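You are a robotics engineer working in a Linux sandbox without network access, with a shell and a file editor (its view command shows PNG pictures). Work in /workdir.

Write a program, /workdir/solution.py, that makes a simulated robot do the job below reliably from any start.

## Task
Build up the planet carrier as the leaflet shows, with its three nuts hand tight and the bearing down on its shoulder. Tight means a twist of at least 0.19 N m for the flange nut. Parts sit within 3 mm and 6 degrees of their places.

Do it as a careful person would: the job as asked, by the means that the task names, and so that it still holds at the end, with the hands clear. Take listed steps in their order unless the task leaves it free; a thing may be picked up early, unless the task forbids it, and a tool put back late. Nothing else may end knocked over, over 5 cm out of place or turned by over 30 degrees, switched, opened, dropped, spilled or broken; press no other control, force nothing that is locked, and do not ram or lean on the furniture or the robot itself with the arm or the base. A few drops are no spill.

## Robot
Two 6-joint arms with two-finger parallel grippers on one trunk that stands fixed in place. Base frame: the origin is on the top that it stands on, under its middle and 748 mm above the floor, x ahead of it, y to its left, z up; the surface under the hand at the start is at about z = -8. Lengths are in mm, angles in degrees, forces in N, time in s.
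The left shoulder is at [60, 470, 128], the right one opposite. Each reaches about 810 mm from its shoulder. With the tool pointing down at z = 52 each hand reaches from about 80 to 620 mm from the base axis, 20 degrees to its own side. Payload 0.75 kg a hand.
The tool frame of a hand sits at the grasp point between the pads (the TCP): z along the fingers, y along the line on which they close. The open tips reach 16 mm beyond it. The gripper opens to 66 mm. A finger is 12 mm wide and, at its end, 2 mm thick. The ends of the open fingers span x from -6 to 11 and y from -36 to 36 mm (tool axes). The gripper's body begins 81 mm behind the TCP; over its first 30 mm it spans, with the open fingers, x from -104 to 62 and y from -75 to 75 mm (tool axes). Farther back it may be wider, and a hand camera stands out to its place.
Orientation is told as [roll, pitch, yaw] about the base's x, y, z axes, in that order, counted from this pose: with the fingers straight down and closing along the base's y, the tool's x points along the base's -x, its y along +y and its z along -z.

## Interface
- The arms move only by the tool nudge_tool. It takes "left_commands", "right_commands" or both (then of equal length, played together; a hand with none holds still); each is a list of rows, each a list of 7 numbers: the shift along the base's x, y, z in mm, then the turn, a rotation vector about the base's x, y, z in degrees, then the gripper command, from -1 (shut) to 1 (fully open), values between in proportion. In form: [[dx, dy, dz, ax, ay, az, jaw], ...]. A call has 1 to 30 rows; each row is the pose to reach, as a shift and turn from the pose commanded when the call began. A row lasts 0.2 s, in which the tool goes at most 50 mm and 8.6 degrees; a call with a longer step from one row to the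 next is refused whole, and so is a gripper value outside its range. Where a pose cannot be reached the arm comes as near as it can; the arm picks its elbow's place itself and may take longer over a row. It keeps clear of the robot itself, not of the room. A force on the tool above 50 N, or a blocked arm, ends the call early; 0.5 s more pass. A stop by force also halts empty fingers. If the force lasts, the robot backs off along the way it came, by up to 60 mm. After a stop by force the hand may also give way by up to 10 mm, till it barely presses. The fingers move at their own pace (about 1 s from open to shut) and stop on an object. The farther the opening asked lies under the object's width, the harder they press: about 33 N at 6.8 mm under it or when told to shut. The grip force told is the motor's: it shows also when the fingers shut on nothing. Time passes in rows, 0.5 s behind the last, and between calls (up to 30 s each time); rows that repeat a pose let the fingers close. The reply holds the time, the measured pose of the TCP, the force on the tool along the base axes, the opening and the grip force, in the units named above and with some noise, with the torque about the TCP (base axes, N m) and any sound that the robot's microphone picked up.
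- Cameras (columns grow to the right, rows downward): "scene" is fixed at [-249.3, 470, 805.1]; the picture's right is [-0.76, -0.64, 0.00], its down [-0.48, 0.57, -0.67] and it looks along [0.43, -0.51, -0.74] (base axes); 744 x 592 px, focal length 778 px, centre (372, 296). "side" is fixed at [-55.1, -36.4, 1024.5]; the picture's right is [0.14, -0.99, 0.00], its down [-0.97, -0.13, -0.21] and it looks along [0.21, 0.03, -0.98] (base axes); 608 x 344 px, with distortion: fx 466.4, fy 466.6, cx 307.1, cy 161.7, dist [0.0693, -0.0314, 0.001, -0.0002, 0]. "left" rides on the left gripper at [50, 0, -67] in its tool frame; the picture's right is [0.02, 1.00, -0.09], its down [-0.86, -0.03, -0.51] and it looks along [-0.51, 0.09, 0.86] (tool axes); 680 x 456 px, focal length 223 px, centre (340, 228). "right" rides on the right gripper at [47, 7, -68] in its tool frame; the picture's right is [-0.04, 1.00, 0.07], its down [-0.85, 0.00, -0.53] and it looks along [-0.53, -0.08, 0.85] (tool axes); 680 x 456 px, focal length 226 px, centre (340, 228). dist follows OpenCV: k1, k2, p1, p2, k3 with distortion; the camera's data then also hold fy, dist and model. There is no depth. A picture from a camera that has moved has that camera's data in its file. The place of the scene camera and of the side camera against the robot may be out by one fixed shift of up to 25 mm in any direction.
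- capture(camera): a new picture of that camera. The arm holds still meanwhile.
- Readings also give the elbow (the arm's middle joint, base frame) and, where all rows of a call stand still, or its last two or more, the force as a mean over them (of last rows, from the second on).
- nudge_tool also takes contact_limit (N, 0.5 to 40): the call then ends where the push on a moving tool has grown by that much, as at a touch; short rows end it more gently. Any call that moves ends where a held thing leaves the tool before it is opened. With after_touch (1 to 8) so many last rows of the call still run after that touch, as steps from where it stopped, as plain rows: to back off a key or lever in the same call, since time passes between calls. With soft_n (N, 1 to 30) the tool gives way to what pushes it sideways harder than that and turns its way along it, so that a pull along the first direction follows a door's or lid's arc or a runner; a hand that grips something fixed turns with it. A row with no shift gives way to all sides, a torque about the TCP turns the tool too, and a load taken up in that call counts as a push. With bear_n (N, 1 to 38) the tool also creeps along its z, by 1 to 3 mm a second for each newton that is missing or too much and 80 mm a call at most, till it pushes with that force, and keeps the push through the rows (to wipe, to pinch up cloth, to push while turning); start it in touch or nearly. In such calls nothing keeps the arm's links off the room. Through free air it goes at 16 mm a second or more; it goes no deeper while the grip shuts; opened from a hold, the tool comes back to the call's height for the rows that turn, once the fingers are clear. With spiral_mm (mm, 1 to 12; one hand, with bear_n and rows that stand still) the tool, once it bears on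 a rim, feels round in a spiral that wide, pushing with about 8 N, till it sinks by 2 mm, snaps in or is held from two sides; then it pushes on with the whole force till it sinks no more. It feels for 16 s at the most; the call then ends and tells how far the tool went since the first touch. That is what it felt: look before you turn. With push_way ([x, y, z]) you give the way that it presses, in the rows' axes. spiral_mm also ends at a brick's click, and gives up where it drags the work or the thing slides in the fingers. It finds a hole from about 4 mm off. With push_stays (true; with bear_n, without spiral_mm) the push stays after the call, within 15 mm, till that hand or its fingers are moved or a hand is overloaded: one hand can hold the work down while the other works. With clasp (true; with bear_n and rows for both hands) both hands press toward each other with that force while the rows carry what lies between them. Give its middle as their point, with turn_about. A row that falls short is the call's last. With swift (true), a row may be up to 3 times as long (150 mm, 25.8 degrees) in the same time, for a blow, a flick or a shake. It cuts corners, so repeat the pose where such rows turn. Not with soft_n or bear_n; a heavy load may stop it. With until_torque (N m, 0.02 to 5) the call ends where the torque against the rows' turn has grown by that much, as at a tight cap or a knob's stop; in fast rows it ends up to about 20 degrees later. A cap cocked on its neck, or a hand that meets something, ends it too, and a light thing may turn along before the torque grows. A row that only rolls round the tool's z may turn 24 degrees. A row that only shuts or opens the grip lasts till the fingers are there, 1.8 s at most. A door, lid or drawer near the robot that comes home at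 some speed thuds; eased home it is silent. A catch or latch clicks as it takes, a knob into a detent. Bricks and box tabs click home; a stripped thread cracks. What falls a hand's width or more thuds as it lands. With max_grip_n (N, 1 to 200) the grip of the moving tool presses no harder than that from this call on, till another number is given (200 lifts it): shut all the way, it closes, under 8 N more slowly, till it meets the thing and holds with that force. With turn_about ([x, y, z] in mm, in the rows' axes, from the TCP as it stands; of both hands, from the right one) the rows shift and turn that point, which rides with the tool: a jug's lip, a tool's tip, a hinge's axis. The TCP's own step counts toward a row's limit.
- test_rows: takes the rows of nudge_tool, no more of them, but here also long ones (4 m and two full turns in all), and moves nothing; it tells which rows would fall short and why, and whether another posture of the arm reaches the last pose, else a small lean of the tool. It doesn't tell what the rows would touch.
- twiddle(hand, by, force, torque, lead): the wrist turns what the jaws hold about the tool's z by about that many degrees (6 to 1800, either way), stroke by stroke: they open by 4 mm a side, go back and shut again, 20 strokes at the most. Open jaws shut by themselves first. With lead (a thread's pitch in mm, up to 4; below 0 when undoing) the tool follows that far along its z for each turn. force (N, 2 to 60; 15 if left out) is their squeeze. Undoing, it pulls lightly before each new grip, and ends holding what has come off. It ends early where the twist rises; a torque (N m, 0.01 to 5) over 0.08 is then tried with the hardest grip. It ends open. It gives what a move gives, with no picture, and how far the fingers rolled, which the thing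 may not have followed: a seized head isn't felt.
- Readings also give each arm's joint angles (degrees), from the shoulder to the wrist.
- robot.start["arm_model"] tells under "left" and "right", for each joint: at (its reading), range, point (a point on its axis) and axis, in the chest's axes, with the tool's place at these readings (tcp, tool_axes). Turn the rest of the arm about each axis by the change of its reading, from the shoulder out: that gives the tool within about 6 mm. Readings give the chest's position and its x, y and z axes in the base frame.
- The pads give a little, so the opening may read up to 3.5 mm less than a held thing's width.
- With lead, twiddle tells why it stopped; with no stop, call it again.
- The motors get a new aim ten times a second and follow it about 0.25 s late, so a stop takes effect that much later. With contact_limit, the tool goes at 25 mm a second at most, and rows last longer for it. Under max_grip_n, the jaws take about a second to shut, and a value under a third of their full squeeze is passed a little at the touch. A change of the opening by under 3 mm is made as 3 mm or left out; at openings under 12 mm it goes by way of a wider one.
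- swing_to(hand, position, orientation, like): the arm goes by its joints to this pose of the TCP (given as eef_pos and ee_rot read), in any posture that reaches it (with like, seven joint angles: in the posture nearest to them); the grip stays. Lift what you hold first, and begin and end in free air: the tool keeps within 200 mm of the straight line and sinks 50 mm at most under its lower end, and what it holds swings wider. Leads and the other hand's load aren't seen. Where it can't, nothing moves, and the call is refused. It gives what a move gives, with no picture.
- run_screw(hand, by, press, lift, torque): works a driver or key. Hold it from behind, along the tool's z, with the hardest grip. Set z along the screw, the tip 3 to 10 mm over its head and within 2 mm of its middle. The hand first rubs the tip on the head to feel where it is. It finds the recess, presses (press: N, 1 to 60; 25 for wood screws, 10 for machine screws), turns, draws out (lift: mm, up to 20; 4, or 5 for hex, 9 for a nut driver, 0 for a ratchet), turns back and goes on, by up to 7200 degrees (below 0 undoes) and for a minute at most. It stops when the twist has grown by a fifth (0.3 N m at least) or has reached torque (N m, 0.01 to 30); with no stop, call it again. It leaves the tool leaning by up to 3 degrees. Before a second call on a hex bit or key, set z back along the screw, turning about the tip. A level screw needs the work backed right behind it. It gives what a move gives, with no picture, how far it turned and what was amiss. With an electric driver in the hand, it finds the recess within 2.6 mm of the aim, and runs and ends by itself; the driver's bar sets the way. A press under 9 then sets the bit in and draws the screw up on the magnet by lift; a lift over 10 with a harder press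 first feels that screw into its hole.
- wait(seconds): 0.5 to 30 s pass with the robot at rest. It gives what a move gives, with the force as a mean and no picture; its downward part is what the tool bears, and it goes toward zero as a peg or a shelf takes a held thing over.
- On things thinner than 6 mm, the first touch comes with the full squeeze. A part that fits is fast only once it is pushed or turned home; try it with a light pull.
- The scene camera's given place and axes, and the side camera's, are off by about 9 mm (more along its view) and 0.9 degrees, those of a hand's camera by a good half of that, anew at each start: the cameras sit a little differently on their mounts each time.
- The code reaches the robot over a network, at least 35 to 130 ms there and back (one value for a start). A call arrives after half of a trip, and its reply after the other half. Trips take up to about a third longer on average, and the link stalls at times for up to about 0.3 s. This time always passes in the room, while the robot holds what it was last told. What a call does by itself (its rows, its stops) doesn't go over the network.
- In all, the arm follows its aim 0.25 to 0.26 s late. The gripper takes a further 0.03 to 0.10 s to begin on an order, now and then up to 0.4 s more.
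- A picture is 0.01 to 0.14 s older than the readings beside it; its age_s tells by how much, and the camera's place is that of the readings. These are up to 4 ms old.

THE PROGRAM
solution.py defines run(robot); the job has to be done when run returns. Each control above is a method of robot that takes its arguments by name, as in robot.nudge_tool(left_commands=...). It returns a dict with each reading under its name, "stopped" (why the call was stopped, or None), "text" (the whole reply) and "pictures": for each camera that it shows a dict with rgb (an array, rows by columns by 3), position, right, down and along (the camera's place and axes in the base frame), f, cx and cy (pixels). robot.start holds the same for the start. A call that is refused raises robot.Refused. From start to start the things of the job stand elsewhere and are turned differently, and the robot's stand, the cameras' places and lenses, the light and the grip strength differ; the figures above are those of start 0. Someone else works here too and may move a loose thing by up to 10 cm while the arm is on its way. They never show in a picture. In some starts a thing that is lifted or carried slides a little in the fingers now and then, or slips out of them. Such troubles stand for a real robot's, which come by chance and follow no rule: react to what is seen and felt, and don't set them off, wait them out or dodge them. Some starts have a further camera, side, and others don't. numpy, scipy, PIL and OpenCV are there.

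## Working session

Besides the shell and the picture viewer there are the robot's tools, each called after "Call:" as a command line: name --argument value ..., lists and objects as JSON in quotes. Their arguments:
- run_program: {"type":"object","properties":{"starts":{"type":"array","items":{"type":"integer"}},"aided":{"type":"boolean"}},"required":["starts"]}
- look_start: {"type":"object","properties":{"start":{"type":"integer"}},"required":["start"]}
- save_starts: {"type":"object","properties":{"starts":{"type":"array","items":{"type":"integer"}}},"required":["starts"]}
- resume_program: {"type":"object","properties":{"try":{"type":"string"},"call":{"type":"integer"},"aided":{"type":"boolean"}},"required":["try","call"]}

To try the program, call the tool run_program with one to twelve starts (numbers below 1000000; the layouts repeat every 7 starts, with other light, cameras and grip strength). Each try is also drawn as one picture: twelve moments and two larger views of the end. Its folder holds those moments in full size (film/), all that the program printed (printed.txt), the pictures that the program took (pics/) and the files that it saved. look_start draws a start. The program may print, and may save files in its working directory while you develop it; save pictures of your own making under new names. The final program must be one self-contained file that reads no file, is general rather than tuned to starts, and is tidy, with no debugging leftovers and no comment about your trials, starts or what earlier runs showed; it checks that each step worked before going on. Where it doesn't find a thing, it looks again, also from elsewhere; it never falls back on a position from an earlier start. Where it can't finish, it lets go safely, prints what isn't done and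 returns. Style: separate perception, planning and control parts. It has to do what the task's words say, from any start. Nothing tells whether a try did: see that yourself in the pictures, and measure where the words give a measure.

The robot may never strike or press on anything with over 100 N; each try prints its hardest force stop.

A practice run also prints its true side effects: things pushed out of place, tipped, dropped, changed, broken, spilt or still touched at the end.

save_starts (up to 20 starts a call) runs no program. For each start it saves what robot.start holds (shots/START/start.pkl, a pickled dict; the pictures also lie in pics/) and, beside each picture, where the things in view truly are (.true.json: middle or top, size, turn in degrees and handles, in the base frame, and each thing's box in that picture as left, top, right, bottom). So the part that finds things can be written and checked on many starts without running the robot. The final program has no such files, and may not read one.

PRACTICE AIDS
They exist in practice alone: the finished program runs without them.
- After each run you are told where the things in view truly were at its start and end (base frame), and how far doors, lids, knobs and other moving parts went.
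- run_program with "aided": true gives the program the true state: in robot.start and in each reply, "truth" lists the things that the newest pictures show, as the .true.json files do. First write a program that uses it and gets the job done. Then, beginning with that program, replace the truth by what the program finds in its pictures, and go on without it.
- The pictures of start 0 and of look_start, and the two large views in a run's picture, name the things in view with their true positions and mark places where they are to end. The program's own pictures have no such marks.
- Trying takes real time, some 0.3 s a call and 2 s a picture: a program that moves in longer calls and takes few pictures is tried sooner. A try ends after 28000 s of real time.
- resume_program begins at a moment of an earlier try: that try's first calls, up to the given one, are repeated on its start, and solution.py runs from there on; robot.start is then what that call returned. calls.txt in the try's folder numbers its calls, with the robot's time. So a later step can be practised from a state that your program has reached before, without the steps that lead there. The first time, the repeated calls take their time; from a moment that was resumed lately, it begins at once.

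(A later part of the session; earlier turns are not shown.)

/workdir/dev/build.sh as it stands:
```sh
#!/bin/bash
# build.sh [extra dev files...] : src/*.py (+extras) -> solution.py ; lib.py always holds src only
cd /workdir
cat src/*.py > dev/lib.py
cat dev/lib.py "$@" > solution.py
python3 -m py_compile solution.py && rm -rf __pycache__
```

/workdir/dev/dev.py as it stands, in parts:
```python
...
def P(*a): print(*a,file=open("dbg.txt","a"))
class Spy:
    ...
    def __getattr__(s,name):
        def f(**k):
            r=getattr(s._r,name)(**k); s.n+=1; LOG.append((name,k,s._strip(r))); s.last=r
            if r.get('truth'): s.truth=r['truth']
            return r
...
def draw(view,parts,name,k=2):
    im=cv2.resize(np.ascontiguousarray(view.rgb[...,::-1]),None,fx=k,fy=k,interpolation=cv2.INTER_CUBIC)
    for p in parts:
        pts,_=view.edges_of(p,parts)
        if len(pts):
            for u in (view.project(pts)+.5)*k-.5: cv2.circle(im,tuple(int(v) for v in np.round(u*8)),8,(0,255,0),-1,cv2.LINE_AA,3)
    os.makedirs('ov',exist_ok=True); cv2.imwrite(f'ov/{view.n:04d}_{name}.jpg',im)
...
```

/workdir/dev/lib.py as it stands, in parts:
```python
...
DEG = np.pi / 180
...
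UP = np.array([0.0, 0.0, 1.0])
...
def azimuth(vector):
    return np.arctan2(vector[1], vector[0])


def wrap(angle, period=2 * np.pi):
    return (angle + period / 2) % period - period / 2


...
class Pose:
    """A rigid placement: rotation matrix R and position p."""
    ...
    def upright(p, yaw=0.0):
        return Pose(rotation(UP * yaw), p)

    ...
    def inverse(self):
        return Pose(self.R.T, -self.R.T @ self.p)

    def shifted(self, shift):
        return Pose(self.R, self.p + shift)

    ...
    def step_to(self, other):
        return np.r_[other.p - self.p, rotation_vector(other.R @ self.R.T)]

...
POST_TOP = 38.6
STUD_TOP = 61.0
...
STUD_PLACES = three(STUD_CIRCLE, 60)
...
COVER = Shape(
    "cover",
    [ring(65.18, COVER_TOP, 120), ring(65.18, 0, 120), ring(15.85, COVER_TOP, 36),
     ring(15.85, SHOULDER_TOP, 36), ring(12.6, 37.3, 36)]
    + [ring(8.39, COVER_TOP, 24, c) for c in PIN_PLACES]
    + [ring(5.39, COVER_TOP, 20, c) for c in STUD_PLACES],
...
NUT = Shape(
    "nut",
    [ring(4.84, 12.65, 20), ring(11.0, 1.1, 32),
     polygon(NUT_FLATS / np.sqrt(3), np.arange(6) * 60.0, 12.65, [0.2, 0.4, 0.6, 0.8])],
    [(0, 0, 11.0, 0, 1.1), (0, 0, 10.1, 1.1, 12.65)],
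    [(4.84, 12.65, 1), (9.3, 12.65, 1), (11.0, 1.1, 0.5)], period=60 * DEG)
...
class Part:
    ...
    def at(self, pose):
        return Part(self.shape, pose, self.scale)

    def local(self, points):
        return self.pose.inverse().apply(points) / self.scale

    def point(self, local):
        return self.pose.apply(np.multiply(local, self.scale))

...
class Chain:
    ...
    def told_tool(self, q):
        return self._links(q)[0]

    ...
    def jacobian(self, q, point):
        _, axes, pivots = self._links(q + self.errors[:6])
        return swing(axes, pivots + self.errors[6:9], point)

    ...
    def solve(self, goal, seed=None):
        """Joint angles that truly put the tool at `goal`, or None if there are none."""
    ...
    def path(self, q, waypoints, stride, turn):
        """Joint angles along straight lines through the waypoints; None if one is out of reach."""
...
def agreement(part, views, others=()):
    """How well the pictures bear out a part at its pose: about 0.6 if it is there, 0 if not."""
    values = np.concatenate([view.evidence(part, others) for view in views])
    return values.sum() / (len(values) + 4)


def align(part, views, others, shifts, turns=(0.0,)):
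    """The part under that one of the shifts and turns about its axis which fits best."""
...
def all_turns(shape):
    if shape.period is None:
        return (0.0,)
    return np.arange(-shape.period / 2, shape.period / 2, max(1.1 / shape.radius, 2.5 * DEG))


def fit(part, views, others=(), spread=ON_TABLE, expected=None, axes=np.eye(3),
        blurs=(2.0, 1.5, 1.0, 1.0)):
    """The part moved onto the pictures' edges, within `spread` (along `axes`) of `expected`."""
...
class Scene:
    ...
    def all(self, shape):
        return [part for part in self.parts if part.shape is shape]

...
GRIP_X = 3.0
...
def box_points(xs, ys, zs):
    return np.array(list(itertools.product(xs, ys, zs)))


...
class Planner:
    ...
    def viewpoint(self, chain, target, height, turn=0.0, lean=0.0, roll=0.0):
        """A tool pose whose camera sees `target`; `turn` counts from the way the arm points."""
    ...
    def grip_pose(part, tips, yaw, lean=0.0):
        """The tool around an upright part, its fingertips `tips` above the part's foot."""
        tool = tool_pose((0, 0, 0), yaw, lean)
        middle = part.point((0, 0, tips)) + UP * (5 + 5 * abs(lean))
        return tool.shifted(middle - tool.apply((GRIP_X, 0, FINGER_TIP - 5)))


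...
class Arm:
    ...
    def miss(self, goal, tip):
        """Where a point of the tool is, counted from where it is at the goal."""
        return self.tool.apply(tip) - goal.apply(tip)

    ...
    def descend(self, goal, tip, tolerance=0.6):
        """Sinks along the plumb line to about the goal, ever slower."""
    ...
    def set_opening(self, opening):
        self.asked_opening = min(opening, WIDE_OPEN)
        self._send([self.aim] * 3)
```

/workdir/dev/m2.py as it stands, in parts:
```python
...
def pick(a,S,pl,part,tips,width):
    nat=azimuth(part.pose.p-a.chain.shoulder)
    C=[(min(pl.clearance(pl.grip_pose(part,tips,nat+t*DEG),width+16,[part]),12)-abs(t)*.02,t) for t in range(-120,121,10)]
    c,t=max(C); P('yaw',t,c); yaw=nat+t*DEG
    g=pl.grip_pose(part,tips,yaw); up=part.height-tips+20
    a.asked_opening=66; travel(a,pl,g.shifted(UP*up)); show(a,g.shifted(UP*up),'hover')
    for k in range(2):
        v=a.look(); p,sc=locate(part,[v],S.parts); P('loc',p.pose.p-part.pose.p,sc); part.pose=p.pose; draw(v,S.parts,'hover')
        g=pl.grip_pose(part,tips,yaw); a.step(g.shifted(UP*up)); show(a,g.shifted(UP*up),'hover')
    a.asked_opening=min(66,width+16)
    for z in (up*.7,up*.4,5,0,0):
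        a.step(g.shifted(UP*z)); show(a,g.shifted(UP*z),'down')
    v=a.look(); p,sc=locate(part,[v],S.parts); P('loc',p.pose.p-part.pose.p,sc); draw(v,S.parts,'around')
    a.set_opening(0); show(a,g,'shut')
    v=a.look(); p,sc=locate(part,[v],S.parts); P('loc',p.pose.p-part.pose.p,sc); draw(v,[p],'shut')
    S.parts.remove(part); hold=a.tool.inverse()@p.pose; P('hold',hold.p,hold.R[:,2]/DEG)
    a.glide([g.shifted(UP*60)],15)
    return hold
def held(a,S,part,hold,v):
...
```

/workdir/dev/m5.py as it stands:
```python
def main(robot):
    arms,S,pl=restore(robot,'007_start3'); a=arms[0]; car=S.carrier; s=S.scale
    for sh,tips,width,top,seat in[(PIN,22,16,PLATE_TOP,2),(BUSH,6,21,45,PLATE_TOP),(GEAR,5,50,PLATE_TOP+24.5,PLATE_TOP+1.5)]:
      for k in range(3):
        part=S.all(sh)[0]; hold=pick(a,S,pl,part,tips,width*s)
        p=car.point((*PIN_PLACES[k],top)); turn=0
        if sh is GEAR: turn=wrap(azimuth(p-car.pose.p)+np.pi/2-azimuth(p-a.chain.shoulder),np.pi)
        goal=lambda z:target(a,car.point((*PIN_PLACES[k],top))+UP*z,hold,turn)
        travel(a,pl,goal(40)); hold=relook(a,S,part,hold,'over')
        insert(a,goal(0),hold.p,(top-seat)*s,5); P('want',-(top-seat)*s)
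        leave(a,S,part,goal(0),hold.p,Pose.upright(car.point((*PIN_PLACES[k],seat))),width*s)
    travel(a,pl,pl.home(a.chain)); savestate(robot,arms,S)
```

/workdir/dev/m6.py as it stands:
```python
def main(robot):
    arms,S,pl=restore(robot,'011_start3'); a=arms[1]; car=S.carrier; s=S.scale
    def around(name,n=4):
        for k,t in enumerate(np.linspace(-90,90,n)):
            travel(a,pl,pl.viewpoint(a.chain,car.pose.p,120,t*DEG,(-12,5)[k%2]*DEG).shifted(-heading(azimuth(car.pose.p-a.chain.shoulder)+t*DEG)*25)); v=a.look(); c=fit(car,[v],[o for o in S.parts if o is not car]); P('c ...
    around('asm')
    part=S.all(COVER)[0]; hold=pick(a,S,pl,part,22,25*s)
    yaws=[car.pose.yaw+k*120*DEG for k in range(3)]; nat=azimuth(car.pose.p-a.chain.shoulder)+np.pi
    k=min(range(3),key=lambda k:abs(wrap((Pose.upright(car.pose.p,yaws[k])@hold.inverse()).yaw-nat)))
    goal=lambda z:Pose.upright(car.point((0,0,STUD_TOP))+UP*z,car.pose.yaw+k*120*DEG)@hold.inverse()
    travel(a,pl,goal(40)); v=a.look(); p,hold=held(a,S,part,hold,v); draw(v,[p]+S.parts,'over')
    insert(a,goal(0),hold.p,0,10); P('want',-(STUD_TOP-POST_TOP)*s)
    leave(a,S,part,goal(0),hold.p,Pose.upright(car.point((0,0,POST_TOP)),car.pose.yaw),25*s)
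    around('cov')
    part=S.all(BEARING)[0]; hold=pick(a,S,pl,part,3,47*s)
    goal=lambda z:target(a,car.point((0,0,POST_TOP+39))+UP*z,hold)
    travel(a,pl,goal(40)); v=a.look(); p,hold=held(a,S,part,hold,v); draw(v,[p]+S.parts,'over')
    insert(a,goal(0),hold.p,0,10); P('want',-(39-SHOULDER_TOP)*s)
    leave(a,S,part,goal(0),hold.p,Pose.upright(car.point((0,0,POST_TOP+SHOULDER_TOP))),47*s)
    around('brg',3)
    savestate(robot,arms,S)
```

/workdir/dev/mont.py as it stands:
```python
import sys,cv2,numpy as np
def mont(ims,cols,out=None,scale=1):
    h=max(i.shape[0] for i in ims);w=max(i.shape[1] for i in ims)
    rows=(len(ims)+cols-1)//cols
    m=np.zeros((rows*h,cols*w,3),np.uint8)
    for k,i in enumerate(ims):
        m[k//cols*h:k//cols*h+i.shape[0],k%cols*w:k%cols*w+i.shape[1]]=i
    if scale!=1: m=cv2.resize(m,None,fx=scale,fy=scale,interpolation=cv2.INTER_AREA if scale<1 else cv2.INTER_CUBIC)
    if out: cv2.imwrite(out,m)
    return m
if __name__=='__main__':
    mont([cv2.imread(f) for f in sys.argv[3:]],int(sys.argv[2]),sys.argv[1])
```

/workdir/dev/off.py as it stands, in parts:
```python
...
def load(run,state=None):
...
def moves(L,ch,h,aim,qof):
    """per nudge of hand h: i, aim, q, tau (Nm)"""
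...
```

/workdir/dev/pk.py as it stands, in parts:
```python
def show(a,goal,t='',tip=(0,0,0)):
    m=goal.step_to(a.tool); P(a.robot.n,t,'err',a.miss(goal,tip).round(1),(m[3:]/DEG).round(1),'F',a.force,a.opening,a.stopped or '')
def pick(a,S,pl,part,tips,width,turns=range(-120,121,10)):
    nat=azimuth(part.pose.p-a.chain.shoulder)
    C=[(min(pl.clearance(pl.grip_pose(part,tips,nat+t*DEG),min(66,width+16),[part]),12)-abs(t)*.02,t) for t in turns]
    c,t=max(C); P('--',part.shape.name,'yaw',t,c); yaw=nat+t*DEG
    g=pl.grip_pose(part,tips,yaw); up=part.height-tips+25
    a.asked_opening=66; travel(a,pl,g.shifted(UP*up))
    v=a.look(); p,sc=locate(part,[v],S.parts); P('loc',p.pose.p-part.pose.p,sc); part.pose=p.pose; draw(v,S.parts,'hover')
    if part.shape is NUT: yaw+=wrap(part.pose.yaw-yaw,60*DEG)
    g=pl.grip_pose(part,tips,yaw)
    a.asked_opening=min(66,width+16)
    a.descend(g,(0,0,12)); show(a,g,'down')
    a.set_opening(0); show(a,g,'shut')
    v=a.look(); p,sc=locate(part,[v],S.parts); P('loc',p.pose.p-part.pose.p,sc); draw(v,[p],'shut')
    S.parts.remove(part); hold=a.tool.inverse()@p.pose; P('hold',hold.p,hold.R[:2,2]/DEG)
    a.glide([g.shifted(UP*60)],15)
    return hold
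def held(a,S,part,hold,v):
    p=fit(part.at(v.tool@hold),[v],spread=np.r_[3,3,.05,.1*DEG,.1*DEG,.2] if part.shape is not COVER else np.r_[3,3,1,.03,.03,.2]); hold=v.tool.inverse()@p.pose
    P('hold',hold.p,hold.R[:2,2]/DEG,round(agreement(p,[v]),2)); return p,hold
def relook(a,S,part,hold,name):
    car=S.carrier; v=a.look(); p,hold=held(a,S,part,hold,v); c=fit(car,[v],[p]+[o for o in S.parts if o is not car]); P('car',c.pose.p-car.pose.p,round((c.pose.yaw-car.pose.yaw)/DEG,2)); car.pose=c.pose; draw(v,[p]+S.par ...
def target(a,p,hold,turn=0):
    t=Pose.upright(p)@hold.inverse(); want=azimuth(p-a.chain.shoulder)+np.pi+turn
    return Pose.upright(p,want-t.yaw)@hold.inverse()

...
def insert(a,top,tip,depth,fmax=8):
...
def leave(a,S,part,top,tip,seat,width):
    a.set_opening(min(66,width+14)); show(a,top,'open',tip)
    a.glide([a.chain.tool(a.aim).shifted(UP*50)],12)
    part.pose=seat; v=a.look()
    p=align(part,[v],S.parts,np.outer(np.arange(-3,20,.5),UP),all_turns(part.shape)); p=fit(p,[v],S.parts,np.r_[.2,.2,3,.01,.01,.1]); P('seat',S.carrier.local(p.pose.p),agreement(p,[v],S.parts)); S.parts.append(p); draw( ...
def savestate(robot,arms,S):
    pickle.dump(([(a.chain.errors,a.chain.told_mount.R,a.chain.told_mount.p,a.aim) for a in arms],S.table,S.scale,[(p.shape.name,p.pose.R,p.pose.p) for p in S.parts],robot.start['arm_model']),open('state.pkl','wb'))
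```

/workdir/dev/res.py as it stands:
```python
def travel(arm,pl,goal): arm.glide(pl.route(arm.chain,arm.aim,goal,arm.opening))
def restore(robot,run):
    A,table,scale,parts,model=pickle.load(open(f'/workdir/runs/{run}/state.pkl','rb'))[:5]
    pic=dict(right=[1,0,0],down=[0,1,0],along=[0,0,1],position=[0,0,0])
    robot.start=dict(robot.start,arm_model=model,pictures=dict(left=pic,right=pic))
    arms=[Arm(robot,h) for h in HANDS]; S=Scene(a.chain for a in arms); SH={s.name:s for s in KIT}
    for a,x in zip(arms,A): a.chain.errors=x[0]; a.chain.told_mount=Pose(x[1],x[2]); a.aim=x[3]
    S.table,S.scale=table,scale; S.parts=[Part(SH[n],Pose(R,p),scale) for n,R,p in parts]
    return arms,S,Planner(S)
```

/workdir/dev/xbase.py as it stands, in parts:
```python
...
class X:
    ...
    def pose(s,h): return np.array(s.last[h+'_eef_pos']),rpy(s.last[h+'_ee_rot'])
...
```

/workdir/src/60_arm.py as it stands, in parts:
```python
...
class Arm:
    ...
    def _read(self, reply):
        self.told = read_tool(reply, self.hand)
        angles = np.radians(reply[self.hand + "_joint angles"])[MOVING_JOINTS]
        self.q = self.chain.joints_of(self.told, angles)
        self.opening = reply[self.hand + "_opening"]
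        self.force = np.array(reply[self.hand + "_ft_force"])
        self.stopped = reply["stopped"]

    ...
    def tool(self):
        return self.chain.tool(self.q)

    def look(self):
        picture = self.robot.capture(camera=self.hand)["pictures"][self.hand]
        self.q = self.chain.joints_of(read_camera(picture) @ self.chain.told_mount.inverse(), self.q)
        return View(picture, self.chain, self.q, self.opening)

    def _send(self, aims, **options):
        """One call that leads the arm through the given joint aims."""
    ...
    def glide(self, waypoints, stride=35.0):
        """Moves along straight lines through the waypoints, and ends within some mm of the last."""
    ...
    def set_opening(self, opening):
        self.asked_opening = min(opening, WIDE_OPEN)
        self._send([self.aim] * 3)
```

View /workdir/tmp/a.png

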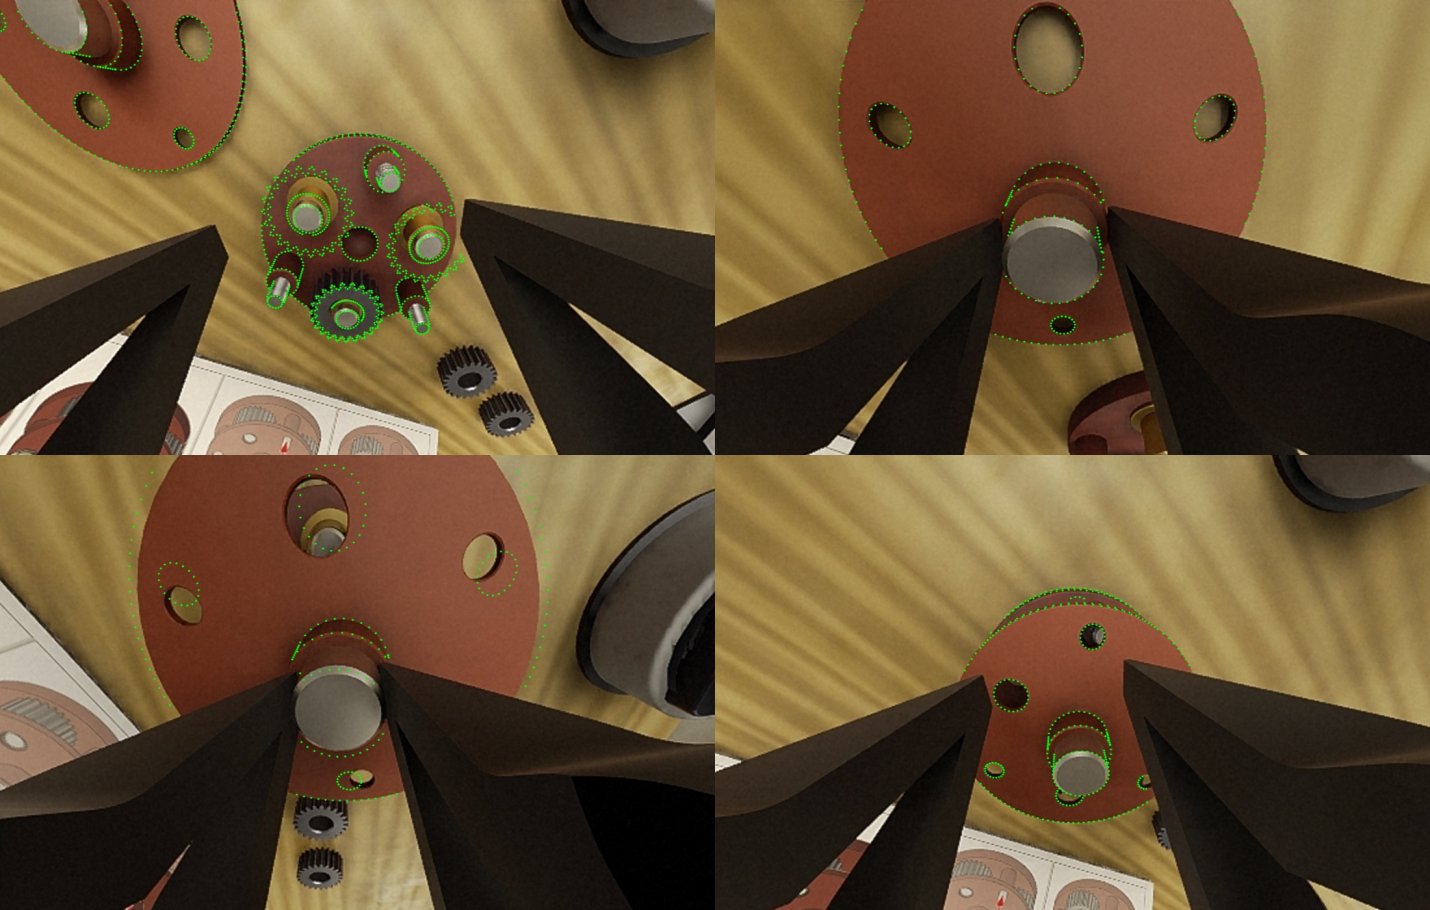

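```bash
cd /workdir
python3 - <<'E'
s=open('src/60_arm.py').read()
s=s.replace('''        self._send([self.aim] * 3)
''','''        for _ in range(6):
            before = self.opening
            self._send([self.aim] * 3)
            if min(abs(self.opening - before), abs(self.opening - self.asked_opening) / 3) < 0.5:
                return
''')
open('src/60_arm.py','w').write(s)
s=open('dev/pk.py').read()
s=s.replace('''def held(a,S,part,hold,v):
''','''def held(a,S,part,hold,v):
    if part.shape is COVER:
        p=align(part.at(v.tool@hold),[v],(),box_points(np.arange(-2,3),[0],np.arange(-3,8))@v.tool.R.T,np.radians(np.arange(-10,11,2))); hold=v.tool.inverse()@p.pose
''')
s=s.replace("if part.shape is NUT: yaw+=wrap(part.pose.yaw-yaw,60*DEG)\n    g=pl.grip_pose(part,tips,yaw)","if part.shape is NUT: yaw+=wrap(part.pose.yaw-yaw,60*DEG); g=pl.grip_pose(part,tips,yaw); a.glide([g.shifted(UP*up)])\n    g=pl.grip_pose(part,tips,yaw)\n    if part.shape is NUT: g=g.shifted(g.R[:,0]*GRIP_X)")
open('dev/pk.py','w').write(s)
s=open('dev/m6.py').read()
s=s.replace("011_start3","007_start3").replace("    around('asm')\n","").replace("    savestate(robot,arms,S)\n",'''    for k in range(2):
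        part=S.all(NUT)[(0,1)[k]]; hold=pick(a,S,pl,part,3,18*s)
        goal=lambda z:target(a,car.point((*STUD_PLACES[k],STUD_TOP))+UP*z,hold)
        travel(a,pl,goal(40)); hold=relook(a,S,part,hold,'over')
        insert(a,goal(0),hold.p,0,1)
        for i in range(8):
            t=robot.last['time_s']; r=robot.twiddle(hand='right',by=(360,1080)[k],lead=1.5,torque=.3); a._read(r); show(a,goal(0),'tw %.0f'%(r['time_s']-t),hold.p); P(a.q[5]/DEG,[l for l in r['text'].split('\\n') if not l.startswith(('left','right','chest','time'))]); draw(a.look(),[],'tw')
            if a.stopped: break
        a.aim=a.q.copy(); a.asked_opening=30; a.glide([a.tool.shifted(UP*50)],12)
    around('nut',3)
''')
open('dev/m6.py','w').write(s)
E
dev/build.sh dev/dev.py dev/res.py dev/pk.py dev/m6.py
```

```text
(no output)
```

Call:
resume_program --try "007_start3" --call 104 --aided true

```text
start 3: the program ran to its end; ended at 414 s after 198 calls; force stops 0; side effects: the hand isn't clear of pc cover; picture: runs/013_start3/film.png
truly, at the start (base frame, mm): planet pin middle [206.0, 202.0, 16.0], turned -106.0 degrees; flanged bush middle [77.0, 130.0, 7.0], turned -111.0 degrees; planet gear middle [242.0, 130.0, 6.0], turned -89.0 degrees; planet pin middle [38.0, 158.0, 16.0], turned -100.0 degrees; flanged bush middle [118.0, 213.0, 7.0], turned -64.0 degrees; planet gear middle [277.0, 230.0, 6.0], turned -96.0 degrees; planet pin middle [87.0, 299.0, 16.0], turned -85.0 degrees; flanged bush middle [315.0, 282.0, 7.0], turned -97.0 degrees; planet gear middle [236.0, 326.0, 6.0], turned -74.0 degrees; carrier cover middle [188.0, -174.0, 14.0], turned -88.0 degrees; blue-sealed bearing middle [209.0, -387.0, 1.0], turned -74.0 degrees; flange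 nut middle [53.0, -119.0, 2.0], turned -112.0 degrees; flange nut middle [-4.0, -199.0, 2.0], turned -67.0 degrees; flange nut middle [55.0, -308.0, 2.0], turned -83.0 degrees; leaflet middle [462.0, -23.0, 136.0], turned -80.0 degrees; planet carrier middle [201.0, -19.0, 24.0], turned -67.0 degrees
truly, at the end (base frame, mm): planet pin middle [206.0, 202.0, 16.0], turned -106.0 degrees; flanged bush middle [77.0, 130.0, 7.0], turned -111.0 degrees; planet gear middle [242.0, 130.0, 6.0], turned -89.0 degrees; planet pin middle [38.0, 158.0, 16.0], turned -100.0 degrees; flanged bush middle [118.0, 213.0, 7.0], turned -64.0 degrees; planet gear middle [277.0, 230.0, 6.0], turned -96.0 degrees; planet pin middle [87.0, 299.0, 16.0], turned -85.0 degrees; flanged bush middle [315.0, 282.0, 7.0], turned -97.0 degrees; planet gear middle [236.0, 326.0, 6.0], turned -74.0 degrees; carrier cover middle [201.0, -19.0, 51.0], turned -66.0 degrees; blue-sealed bearing middle [201.0, -19.0, 59.0], turned -60.0 degrees; flange nut middle [53.0, -119.0, 2.0], turned -112.0 degrees; flange nut middle [-4.0, -199.0, 2.0], turned -67.0 degrees; flange nut middle [207.0, 29.0, 53.0], turned -50.0 degrees; planet carrier middle [201.0, -19.0, 24.0], turned -67.0 degrees; leaflet middle [462.0, -23.0, 136.0], turned -80.0 degrees
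 main(spy)
         ~~~~^^^^^
  File "solution.py", line 1140, in main
    t=robot.last['time_s']; r=robot.twiddle(hand='right',by=(360,1080)[k],lead=1.5,torque=.3); a._read(r); show(a,goal(0),'tw %.0f'%(r['time_s']-t),hold.p); P(a.q[5]/DEG,[l for l in r['text'].split('\n') if not l.startswith(('left','right','chest','time'))]); draw(a.look(),[],'tw')
      ~~~~~~~~~~^^^^^^^^^^
KeyError: 'time_s'
```

```bash
cd /workdir; sed 's/  */ /g; s/\[ /[/g' runs/013_start3/dbg.txt | grep -v  -e '^loc' -e ' down ' -e '^car'
```

```text
-- cover yaw 0 12.0
19 shut err [0.1 -0.2 -0.6] [-0.2 -0.1 0.5] F [0.7 1.3 3.3] 22.4 
hold [2.48 0.29 35.91] [0.16 -0.14]
hold [1.95 0.27 38.76] [1.31 -0.14] 0.81
39 above err [-0.1 0.5 -1. ] [0.3 0. -0.1] F [1. 1.5 -4.3] 22.4 
40 f0 err [0.1 1. -1.4] [0.4 -0.1 -0.1] F [-0.4 0.1 -2.1] 22.4 
41 f1.5 err [-0.3 0.8 -4.9] [0.2 0. -0.1] F [0.2 1.1 -4.3] 22.4 
42 f0.5 err [-0.3 0.6 -7.3] [0. 0.1 -0.2] F [0.4 -0.7 -2. ] 22.4 
43 f0 err [-0.2 0.4 -8.4] [0.1 0. -0.2] F [0.6 0.7 -2.6] 22.4 
44 f0 err [-0. 0.7 -9.5] [0.2 0. -0.2] F [0. -0.9 -2.4] 22.4 
45 f0 err [-0.2 0.7 -10.2] [0.2 0. -0.2] F [1. 0. -3.6] 22.4 
46 f1.5 err [-0.2 0.7 -14.1] [0.3 0. -0.3] F [-0.2 -0.8 -2.7] 22.4 
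47 f0.5 err [-0.1 0.9 -16.1] [0.3 -0. -0.3] F [-0.2 0.4 -2.8] 22.4 
48 f0 err [-0.2 0.8 -16.8] [0.4 -0. -0.3] F [0.2 0.2 -2.7] 22.4 
49 f1.5 err [-0.3 0.5 -19.2] [0.5 -0.1 -0.3] F [0.5 2.3 0.7] 22.4 
50 f0.5 err [-0.3 0.5 -19.2] [0.5 -0.1 -0.3] F [1.5 0.4 0.3] 22.4 
51 f2.0 err [-0.3 0.5 -19.2] [0.5 -0.1 -0.3] F [0. -0.5 1.4] 22.4 
52 f3.5 err [-0.3 0.5 -19.3] [0.5 0. -0.3] F [-1.6 -4.1 4.4] 22.4 
53 f5.949999999999999 err [-0.3 0.5 -19.3] [0.5 0. -0.3] F [-0.4 -4.2 7.1] 22.4 
54 f10 err [-0.3 0.4 -19.3] [0.5 0. -0.3] F [-0.3 -1.7 12.2] 22.4 
55 unload err [-0.4 0.2 -19.3] [0.4 0. -0.3] F [0. 0.4 -2.3] 22.4 
want -20.796369589752633
56 open err [-0.6 -0.8 -19.5] [0.2 0.1 -0.3] F [-1.1 -3.3 -1.6] 37.4 
seat [-0.42 -0.23 40.34] 0.84976435
-- bearing yaw 30 11.4
94 shut err [0.5 -0.1 -1.2] [-0. 0.1 0.1] F [0. 0.4 2.3] 42.6 
hold [3.24 0.23 17.42] [0.06 0.04]
hold [3.27 0.23 17.43] [0.05 0.04] 0.87
111 above err [-0.2 0.1 1.1] [-0. -0.3 0.2] F [0.5 -0.1 0. ] 42.6 
112 f0 err [-0.3 -0.2 -0.5] [0. -0.3 0.1] F [1.3 0.3 3.2] 42.6 
113 f0 err [-0.1 -0.4 -1.3] [0. -0.3 0.1] F [-0.2 0.5 4.2] 42.6 
114 f1.5 err [-0. -0.3 -3.5] [0.2 -0.3 0.1] F [1.3 2.1 7.4] 42.6 
115 f0.5 err [-0. -0.3 -3.5] [0.2 -0.3 0.1] F [-0.6 -0.7 6.6] 42.6 
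116 f2.0 err [-0.1 -0.1 -4.4] [0.3 -0.3 0.1] F [0. 0.6 7.9] 42.6 
117 f3.5 err [-0.2 -0.4 -5.3] [0.2 -0.3 0.1] F [0.5 -0.7 8.5] 42.6 
118 f5.949999999999999 err [0. -0.5 -6.5] [0.2 -0.3 0.1] F [0.4 1.1 12.3] 42.6 
119 f4.949999999999999 err [0. -0.5 -6.5] [0.3 -0.3 0.1] F [0.8 -1. 11.4] 42.6 
120 f8.415 err [-0.2 -0.6 -9.7] [0.1 -0.1 -0. ] F [0. 0.8 11.4] 42.6 
121 f7.414999999999999 err [-0.5 -0.6 -12.5] [-0.2 0. -0. ] F [0.2 -0.7 11.5] 42.6 
122 f6.414999999999999 err [-0.3 -0.6 -13.6] [-0.1 0. -0. ] F [0.2 0. 12.9] 42.6 
123 f5.414999999999999 err [-0.4 -0.5 -14.3] [0.1 -0.1 -0. ] F [-0.3 0.6 14.9] 42.6 
124 f9.205499999999999 err [-0.2 -0.5 -14.7] [0.3 -0.2 -0.1] F [0. 1.2 18.1] 42.6 
125 f10 err [-0.2 -0.4 -14.8] [0.3 -0.2 -0.2] F [-0.4 0. 17.5] 42.6 
126 unload err [-0.3 -0.4 -14.8] [0.4 -0.2 -0.1] F [0.7 3.1 5. ] 42.6 
want -17.36125497001671
127 open err [-0.2 -0. -14.8] [0.5 -0.2 -0.1] F [0. -0.2 0.1] 57.6 
seat [-0.02 -0.45 62.07] 0.88336116
-- nut yaw 0 12.0
160 shut err [0.4 0.1 -0.2] [-0.2 -0.1 -0.2] F [0. 0.2 2.4] 14.7 
hold [0.21 0.32 18.52] [0.13 -0.12]
hold [0.23 0.01 18.51] [0.09 -0.12] 0.64
193 above err [-0.2 -0.3 -1.9] [-0.1 0. -0.1] F [-2.3 -5.6 -0.4] 14.7 
194 f0 err [0.3 0.8 -1.9] [0.2 -0.1 -0.1] F [-0.9 -2. 1.7] 14.7 
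195 f1 err [0.3 0.8 -2.7] [0.3 -0.1 -0.1] F [-0.9 -0.5 2.9] 14.7 
196 unload err [0.5 0.9 -2.9] [0.3 -0.1 -0.1] F [-1.8 -6.3 -0.6] 14.7 
197 tw 62 err [2.8 -1. -12.9] [-2. -1.6 -176.6] F [-2.1 -3.2 1.4] 65.9 
175.2373952135133 ['fingers rolled: 331.0', 'strokes: 4']
Traceback (most recent call last):
 File "solution.py", line 1052, in run
 try: main(spy)
 ~~~~^^^^^
 File "solution.py", line 1140, in main
 t=robot.last['time_s']; r=robot.twiddle(hand='right',by=(360,1080)[k],lead=1.5,torque=.3); a._read(r); show(a,goal(0),'tw %.0f'%(r['time_s']-t),hold.p); P(a.q[5]/DEG,[l for l in r['text'].split('\n') if not l.startswith(('left','right','chest','time'))]); draw(a.look(),[],'tw')
 ~~~~~~~~~~^^^^^^^^^^
KeyError: 'time_s'
```

```bash
cd /workdir
sed -i "s/s.last=r$/s.last=r if 'time_s' in r else getattr(s,'__dict__').get('last')/" dev/dev.py
cat > dev/m7.py <<'E'
def main(robot):
    arms,S,pl=restore(robot,'007_start3'); a=arms[1]; car=S.carrier; s=S.scale
    travel(a,pl,pl.viewpoint(a.chain,car.pose.p,120)); v=a.look(); car.pose=fit(car,[v]).pose
    part=S.all(COVER)[0]; hold=pick(a,S,pl,part,22,25*s)
    yaws=[car.pose.yaw+k*120*DEG for k in range(3)]; nat=azimuth(car.pose.p-a.chain.shoulder)+np.pi
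    k=min(range(3),key=lambda k:abs(wrap((Pose.upright(car.pose.p,yaws[k])@hold.inverse()).yaw-nat)))
    goal=lambda z:Pose.upright(car.point((0,0,STUD_TOP))+UP*z,car.pose.yaw+k*120*DEG)@hold.inverse()
    p,hold=held(a,S,part,hold,a.look())
    travel(a,pl,goal(40)); v=a.look(); p,hold=held(a,S,part,hold,v)
    a.descend(goal(10),hold.p); v=a.look(); p,hold=held(a,S,part,hold,v)
    insert(a,goal(0),hold.p,0,5)
    leave(a,S,part,goal(0),hold.p,Pose.upright(car.point((0,0,POST_TOP)),car.pose.yaw),25*s)
    for k in range(2):
        part=S.all(NUT)[(0,1)[k]]; hold=pick(a,S,pl,part,3,18*s)
        goal=lambda z:target(a,car.point((*STUD_PLACES[k],STUD_TOP))+UP*z,hold,150*DEG)
        travel(a,pl,goal(40)); hold=relook(a,S,part,hold,'over')
        insert(a,goal(0),hold.p,0,2)
        def sh(t): P(t,a.miss(goal(0),(0,0,18)).round(1),'q6 %.1f lag %.1f'%(a.q[5]/DEG,(a.aim[5]-a.q[5])/DEG),a.force,robot.last['right_torque'][2],a.opening,a.stopped or '',*[l for l in robot.last['text'].split('\n') if not l.startswith(('left','right','chest','time'))])
        def roll(d,dz=0,st=22,**o):
            ch=np.linalg.solve(a.chain.jacobian(a.q,a.tool.p),[0,0,-dz,0,0,0]); ch[5]+=d*DEG; n=int(abs(d)/st)+1
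            a._send([a.aim+ch*(i+1)/n for i in range(n)],**o)
            if a.stopped: a.aim[5]=a.q[5]
        for i in range(9):
            for j in range(2):
                roll(150,(0,1)[k],(22,8)[k],until_torque=.1); sh('roll')
                if a.stopped: break
            if a.stopped: break
            a.set_opening(30); roll(-150); roll(-150); sh('back'); v=a.look()
            p=align(part.at(Pose.upright(car.point((*STUD_PLACES[k],45)))),[v],(),np.outer(np.arange(-1,18,.5),UP),all_turns(NUT)); p=fit(p,[v],(),np.r_[.2,.2,3,.01,.01,.1]); P('nut',car.local(p.pose.p),round(wrap(p.pose.yaw-a.tool.yaw,60*DEG)/DEG,1),round(agreement(p,[v]),2)); draw(v,[p],'nut')
            a.set_opening(0)
        for i in range(14):
            roll(2); sh('tight')
            if abs(robot.last['right_torque'][2])>.45: break
        a.set_opening(30); sh('open'); a.glide([a.tool.shifted(UP*50)],12)
E
dev/build.sh dev/dev.py dev/res.py dev/pk.py dev/m7.py
```

```text
(no output)
```

Call:
resume_program --try "007_start3" --call 104 --aided true

```text
start 3: the program ran to its end; ended at 486 s after 281 calls; force stops 0; side effects: none; picture: runs/014_start3/film.png
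truly, at the start (base frame, mm): planet pin middle [206.0, 202.0, 16.0], turned -106.0 degrees; flanged bush middle [77.0, 130.0, 7.0], turned -111.0 degrees; planet gear middle [242.0, 130.0, 6.0], turned -89.0 degrees; planet pin middle [38.0, 158.0, 16.0], turned -100.0 degrees; flanged bush middle [118.0, 213.0, 7.0], turned -64.0 degrees; planet gear middle [277.0, 230.0, 6.0], turned -96.0 degrees; planet pin middle [87.0, 299.0, 16.0], turned -85.0 degrees; flanged bush middle [315.0, 282.0, 7.0], turned -97.0 degrees; planet gear middle [236.0, 326.0, 6.0], turned -74.0 degrees; carrier cover middle [188.0, -174.0, 14.0], turned -88.0 degrees; blue-sealed bearing middle [209.0, -387.0, 1.0], turned -74.0 degrees; flange nut middle [53.0, -119.0, 2.0], turned -112.0 degrees; flange nut middle [-4.0, -199.0, 2.0], turned -67.0 degrees; flange nut middle [55.0, -308.0, 2.0], turned -83.0 degrees; leaflet middle [462.0, -23.0, 136.0], turned -80.0 degrees; planet carrier middle [201.0, -19.0, 24.0], turned -67.0 degrees
truly, at the end (base frame, mm): planet pin middle [206.0, 202.0, 16.0], turned -106.0 degrees; flanged bush middle [77.0, 130.0, 7.0], turned -111.0 degrees; planet gear middle [242.0, 130.0, 6.0], turned -89.0 degrees; planet pin middle [38.0, 158.0, 16.0], turned -100.0 degrees; flanged bush middle [118.0, 213.0, 7.0], turned -64.0 degrees; planet gear middle [277.0, 230.0, 6.0], turned -96.0 degrees; planet pin middle [87.0, 299.0, 16.0], turned -85.0 degrees; flanged bush middle [315.0, 282.0, 7.0], turned -97.0 degrees; planet gear middle [236.0, 326.0, 6.0], turned -74.0 degrees; carrier cover middle [205.0, -9.0, 51.0], turned -76.0 degrees; blue-sealed bearing middle [209.0, -387.0, 1.0], turned -74.0 degrees; flange nut middle [53.0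, -119.0, 2.0], turned -112.0 degrees; flange nut middle [113.0, -86.0, 2.0], turned 64.0 degrees; flange nut middle [218.0, 38.0, 45.0], turned -68.0 degrees; planet carrier middle [205.0, -9.0, 24.0], turned -76.0 degrees; leaflet middle [462.0, -23.0, 136.0], turned -80.0 degrees
```

```bash
cd /workdir; sed 's/  */ /g; s/\[ /[/g' runs/014_start3/dbg.txt | grep -v  -e '^loc' -e ' down ' -e '^car' -e ' f[0-9]' | cut -c1-200
```

```text
-- cover yaw 0 12.0
23 shut err [0.1 0.2 -0.6] [0.2 -0. 0.3] F [1.2 1.8 2.6] 22.4 
hold [3.04 0.21 35.93] [-0.14 0.07]
hold [2.6 0.2 36.01] [0.78 0.09] 0.84
hold [2.61 0.14 36.02] [0.78 -0.03] 0.82
hold [2.62 0.13 36.03] [0.77 -0.04] 0.81
50 above err [-0.2 0.5 -0.2] [0. -0.2 -0. ] F [-0.2 0.2 -4.2] 22.4 
67 unload err [0.2 0.6 -19.3] [0.3 -0.1 0.1] F [-0.3 -1. -3.5] 22.4 
68 open err [-0.2 1.7 -19.4] [0.6 -0. 0.6] F [1.5 3. -0.9] 37.4 
seat [0.29 -0.02 40.34] 0.8283355
-- nut yaw 0 12.0
101 shut err [0. 0.1 0.3] [0.1 -0.2 0.1] F [1.3 2.3 0.7] 14.7 
hold [0.52 0.27 19.1 ] [-0.26 -0.16]
hold [0.26 0.17 19.11] [-0.27 -0.17] 0.71
125 above err [0. 0.3 0.5] [0.1 0.1 -0.2] F [1.3 2.4 0.7] 14.7 
132 unload err [0.2 -0.4 -4.9] [0.3 -0.1 -0.2] F [0.7 5. 5.3] 14.7 
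roll [0.2 0.6 -5.5] q6 -4.2 lag 2.0 [1. 6.2 5. ] 0.06 15.4 
roll [0.4 -0.4 -6.4] q6 149.7 lag -2.0 [-1.1 -3.6 -1.2] 0.06 15.0 
back [3.5 -2.8 -6.7] q6 -149.7 lag -2.6 [0.7 0.5 0.2] -0.06 29.8 
nut [26.44 45.41 54.42] -0.1 0.74
roll [0.2 0.8 -7.5] q6 -4.4 lag 2.1 [1.5 3.7 3.6] 0.07 15.4 
roll [0.8 -1.1 -8. ] q6 149.9 lag -2.1 [-0.4 -3. 0.4] 0.07 15.0 
back [2.7 -3.9 -7.3] q6 -149.8 lag -2.5 [-1.5 -4.1 0.3] -0.04 29.8 
nut [26.29 45.15 53.76] -0.3 0.78
roll [0.4 1.4 -8. ] q6 -4.6 lag 2.3 [2.4 6.7 2.6] 0.04 15.4 
roll [0.7 -2.1 -8.7] q6 150.1 lag -2.4 [-0.2 -1.5 -0.2] 0.08 15.0 
back [3.5 -3.4 -7.2] q6 -150.0 lag -2.3 [-0.5 -0.8 0.6] -0.04 30.1 
nut [26.45 44.73 52.21] 0.5 0.76
roll [0.2 -0.7 -7.7] q6 -4.1 lag 1.8 [1.6 4.6 4.4] 0.07 15.0 
roll [0.3 -1.1 -8.3] q6 149.7 lag -2.0 [-0.5 -1.6 0.2] 0.02 15.0 
back [2.1 -1.8 -6.6] q6 -149.7 lag -2.6 [0.3 2.2 0.5] -0.03 29.8 
nut [26.34 44.7 51.52] 0.5 0.77
roll [-0.1 -1.1 -7.6] q6 -4.5 lag 2.2 [0.4 3.9 5.4] 0.04 15.0 
roll [0.2 -0.8 -7.8] q6 149.6 lag -1.9 [-0.8 -1.6 0.9] 0.05 15.0 
back [2.8 -3.1 -6.3] q6 -149.9 lag -2.4 [0.7 0.5 0.1] -0.06 29.8 
nut [26.34 44.76 49.9 ] 0.4 0.83
roll [0.2 -0.3 -7.2] q6 -4.4 lag 2.1 [1.9 3.2 5.9] 0.09 15.0 
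roll [0.5 -2.1 -8. ] q6 149.8 lag -2.1 [-1.5 -2.7 0.2] 0.08 14.7 
back [2.3 -1.5 -6.7] q6 -149.6 lag -2.7 [0.1 2.7 1.5] -0.01 29.8 
nut [26.29 44.79 48.78] -0.4 0.84
roll [-0.3 -1.8 -7.5] q6 -4.4 lag 2.1 [0.2 1.5 5.6] 0.08 15.0 
roll [-0. -0.4 -8.1] q6 149.8 lag -2.1 [-0.6 -2.8 0.4] 0.02 14.7 
back [3. -1.7 -7.1] q6 -149.7 lag -2.5 [1.7 2.3 1. ] -0.07 29.8 
nut [26.25 44.63 47.93] 2.2 0.78
roll [-0.3 -2.4 -7.7] q6 -3.9 lag 1.7 [1.2 0.6 5.5] 0.07 14.7 
roll [-3.8 -3.1 -7.9] q6 45.0 lag 0.0 [-1.7 -4. -0.1] -0.09 15.0 stopped in row 4 (right hand): the torque grew by the amount asked; the commanded pose is now the measured one stopped in row 4 (right 
tight [-3.7 -3.1 -7.9] q6 45.5 lag 1.5 [-0.6 -1.3 2. ] 0.25 14.7 
tight [-3.7 -3.1 -8. ] q6 47.7 lag 1.3 [-2.4 -3.5 1.3] 0.23 14.7 
tight [-3.9 -3. -8. ] q6 50.0 lag 1.0 [-0.7 -1. 0.5] 0.26 15.0 
tight [-4.3 -3. -8. ] q6 52.5 lag 0.5 [-3. -3.6 0.4] 0.0 14.7 
tight [-6.4 -1.9 -8.1] q6 54.0 lag 0.0 [-0.6 0.8 -0.6] -0.01 0.0 stopped in row 1 (right hand): the held thing left the tool; the commanded pose is now the measured one stopped in row 1 (right hand): 
tight [-6.4 -1.8 -8.1] q6 55.8 lag 0.2 [0.7 1.5 0.5] 0.04 0.0 
tight [-6.4 -1.7 -8.1] q6 57.6 lag 0.4 [-0.3 1.4 0.9] 0.06 0.0 
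tight [-6.7 -1.3 -8.2] q6 59.5 lag 0.5 [-0.3 1.7 -0.1] 0.05 0.0 
tight [-6.7 -1.4 -8.2] q6 61.5 lag 0.5 [1. 2.1 0.5] 0.02 0.0 
tight [-6.7 -2.5 -8.2] q6 63.9 lag 0.1 [-0.5 -1.7 -0.7] 0.06 0.0 
tight [-6.4 -2.1 -8.1] q6 65.8 lag 0.2 [0.6 1.1 0.4] 0.04 0.0 
tight [-6.3 -1.1 -8.6] q6 67.7 lag 0.3 [1.3 3.8 0. ] 0.02 0.0 
tight [-7. -3.1 -8.9] q6 69.9 lag 0.0 [-1. -2.2 -0.5] 0.04 0.0 
tight [-6.3 -1.1 -8.5] q6 72.0 lag -0.0 [0.6 5.6 0. ] 0.03 0.0 
open [-6.3 -1. -8.5] q6 72.0 lag -0.0 [0.6 1.2 -0.4] -0.01 30.1 
-- nut yaw 0 12.0
232 shut err [-0.6 -0.2 -1.4] [0.1 0.3 -0.2] F [-0.5 1.1 4.7] 14.7 
hold [0.09 0.27 17.57] [-0.17 0.26]
hold [0.73 0.34 17.57] [-0.11 0.28] 0.56
252 above err [-0.5 -0. 2.3] [0.1 0.2 -0.2] F [0.3 0.1 1.4] 14.7 
256 unload err [-0.3 0.9 1.8] [0.6 0.1 0.1] F [1.1 1.9 9. ] 14.7 
roll [-4.7 6.4 2.8] q6 -3.2 lag 1.0 [2. 6.6 6.6] 0.06 14.7 
roll [1. 1.8 1.7] q6 149.8 lag -2.0 [0.6 -1.4 6.5] 0.04 14.7 
back [-0.1 -2.2 -5.6] q6 -149.6 lag -2.6 [0.2 -1.3 -0.1] -0.04 29.8 
nut [-52.32 -0. 63.52] 4.9 0.03
roll [-7.6 -1.4 -5.4] q6 -133.3 lag 0.0 [-0.6 -0.9 0.2] -0.06 0.0 stopped in row 3 (right hand): the torque grew by the amount asked; the commanded pose is now the measured one stopped in row 3 (right
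tight [-7.6 -1.4 -5.4] q6 -132.3 lag 1.0 [-1.5 -2.5 0.5] 0.08 0.0 
tight [-7.6 -1.4 -5.4] q6 -130.3 lag 1.0 [-1.6 -1.3 -0.4] 0.04 0.0 
tight [-7.7 -1.3 -5.4] q6 -128.0 lag 0.7 [-1.2 -2.2 0.5] 0.07 0.0 
tight [-7.7 -1.3 -5.4] q6 -126.5 lag 1.1 [-1.1 -1.3 0.2] 0.06 0.0 
tight [-7.7 -1. -5.4] q6 -124.2 lag 0.9 [-1.1 -0.1 -0.2] 0.08 0.0 
tight [-7.8 -0.8 -5.4] q6 -122.1 lag 0.8 [-1.9 0.1 1.2] 0.08 0.0 
tight [-8. -0.5 -5.4] q6 -120.4 lag 1.1 [-0.6 0.6 0.3] 0.07 0.0 
tight [-7.3 -2.3 -5.4] q6 -118.5 lag 1.2 [-0.7 -1.9 -0.7] 0.04 0.0 
tight [-7. -2.2 -5.4] q6 -116.4 lag 1.1 [0.5 -3. -0.7] 0.05 0.0 
tight [-7.1 -1.9 -5.4] q6 -114.6 lag 1.3 [-0.6 -0.9 0.2] 0.08 0.0 
tight [-6.7 -1.5 -5.3] q6 -112.3 lag 1.0 [-0.9 -1.9 0.3] 0.04 0.0 
tight [-6.4 -1.5 -5.3] q6 -110.4 lag 1.1 [-0.4 -2.5 -0.2] 0.04 0.0 
tight [-7.1 -2.6 -5.3] q6 -108.6 lag 1.2 [-0.8 -2.4 -1. ] 0.05 0.0 
tight [-6.4 -1.1 -5.4] q6 -106.3 lag 1.0 [0.2 -1.4 -0.6] 0.06 0.0 
open [-7.1 -3.3 -5.4] q6 -106.3 lag 1.0 [-0.6 -3.6 0. ] -0.05 29.4 
```

```bash
cd /workdir
cat > tmp/t4.py <<'E'
import sys; sys.path.insert(0,'/workdir/dev')
from off import *
for run in ('007_start3','009_start3','011_start3'):
    L,ch,S,mk=load(run,'007_start3'); c=ch['left']
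    aim=pickle.load(open('runs/007_start3/state.pkl','rb'))[0][0][3] if run!='007_start3' else mk.q(0,'left')[0]
    M=moves(L,ch,'left',aim,mk.q); B=[]
    for i,a,q,tau,J in M:
        A,Q=c.told_tool(a),c.told_tool(q); s=A.step_to(Q)
        if abs(L[i][2]['left_ft_force'][2])<4: B.append(np.r_[s[:3],A.R.T@s[3:]/DEG])
    B=np.array(B); print(run,len(B))
    for b in np.array_split(B,4 if len(B)<50 else 8): print(b.mean(0),b.std(0))
E
python3 tmp/t4.py
```

```text
007_start3 27
[-0.73  2.51 -5.65  1.21 -0.57 -0.02] [1.52 1.87 4.91 0.69 0.76 0.53]
[-0.12  2.74 -6.8  -0.4  -0.08  0.25] [1.95 1.   4.76 1.17 0.82 0.37]
[-0.44  0.82 -3.88 -0.07 -0.03  0.1 ] [2.82 2.55 4.1  0.86 0.61 0.25]
[-1.19  1.31  2.71  0.59 -0.53  0.28] [3.09 1.87 2.63 0.44 0.42 0.3 ]
009_start3 225
[ 1.07  1.56  2.52  0.32 -0.58 -0.13] [1.01 0.58 3.2  0.1  0.36 0.23]
[ 0.54  1.89  2.79  0.24 -0.55 -0.06] [1.32 0.93 2.23 0.14 0.24 0.32]
[ 0.3   1.12  2.43  0.2  -0.62  0.14] [1.22 1.05 3.29 0.14 0.36 0.29]
[ 1.03  1.47  2.4   0.15 -0.48 -0.07] [1.21 0.98 2.52 0.13 0.35 0.24]
[ 1.39  1.42  1.89  0.19 -0.53 -0.1 ] [1.31 0.78 3.59 0.14 0.44 0.3 ]
[ 0.91  1.39  3.11  0.29 -0.61 -0.1 ] [1.34 1.26 1.96 0.15 0.26 0.36]
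[ 1.85  2.3  -0.28  0.17 -0.14 -0.15] [1.08 1.24 5.7  0.11 0.61 0.27]
[ 1.45  1.5   3.29  0.31 -0.61 -0.01] [1.61 1.12 1.53 0.2  0.2  0.33]
011_start3 314
[-1.72  1.45  2.    0.07 -0.48  0.12] [1.61 1.49 4.35 0.28 0.55 0.32]
[ 0.39  2.02  1.44  0.21 -0.43 -0.1 ] [1.34 1.97 4.09 0.13 0.59 0.22]
[-2.33  1.08  0.47  0.27 -0.29  0.17] [1.71 1.59 5.01 0.18 0.6  0.3 ]
[-1.36  1.26  1.35  0.03 -0.39  0.12] [1.16 1.18 3.6  0.19 0.51 0.3 ]
[ 0.04  1.35  0.1   0.44 -0.22 -0.04] [1.84 1.14 4.98 0.28 0.61 0.24]
[-0.43  1.26  1.63  0.36 -0.26 -0.04] [1.85 1.76 4.87 0.13 0.61 0.28]
[ 0.97  1.49  0.29  0.5  -0.28 -0.25] [1.49 1.09 4.23 0.35 0.54 0.15]
[-1.79  0.7  -1.72 -0.09 -0.24  0.12] [1.76 2.05 5.15 0.9  0.46 0.3 ]
```

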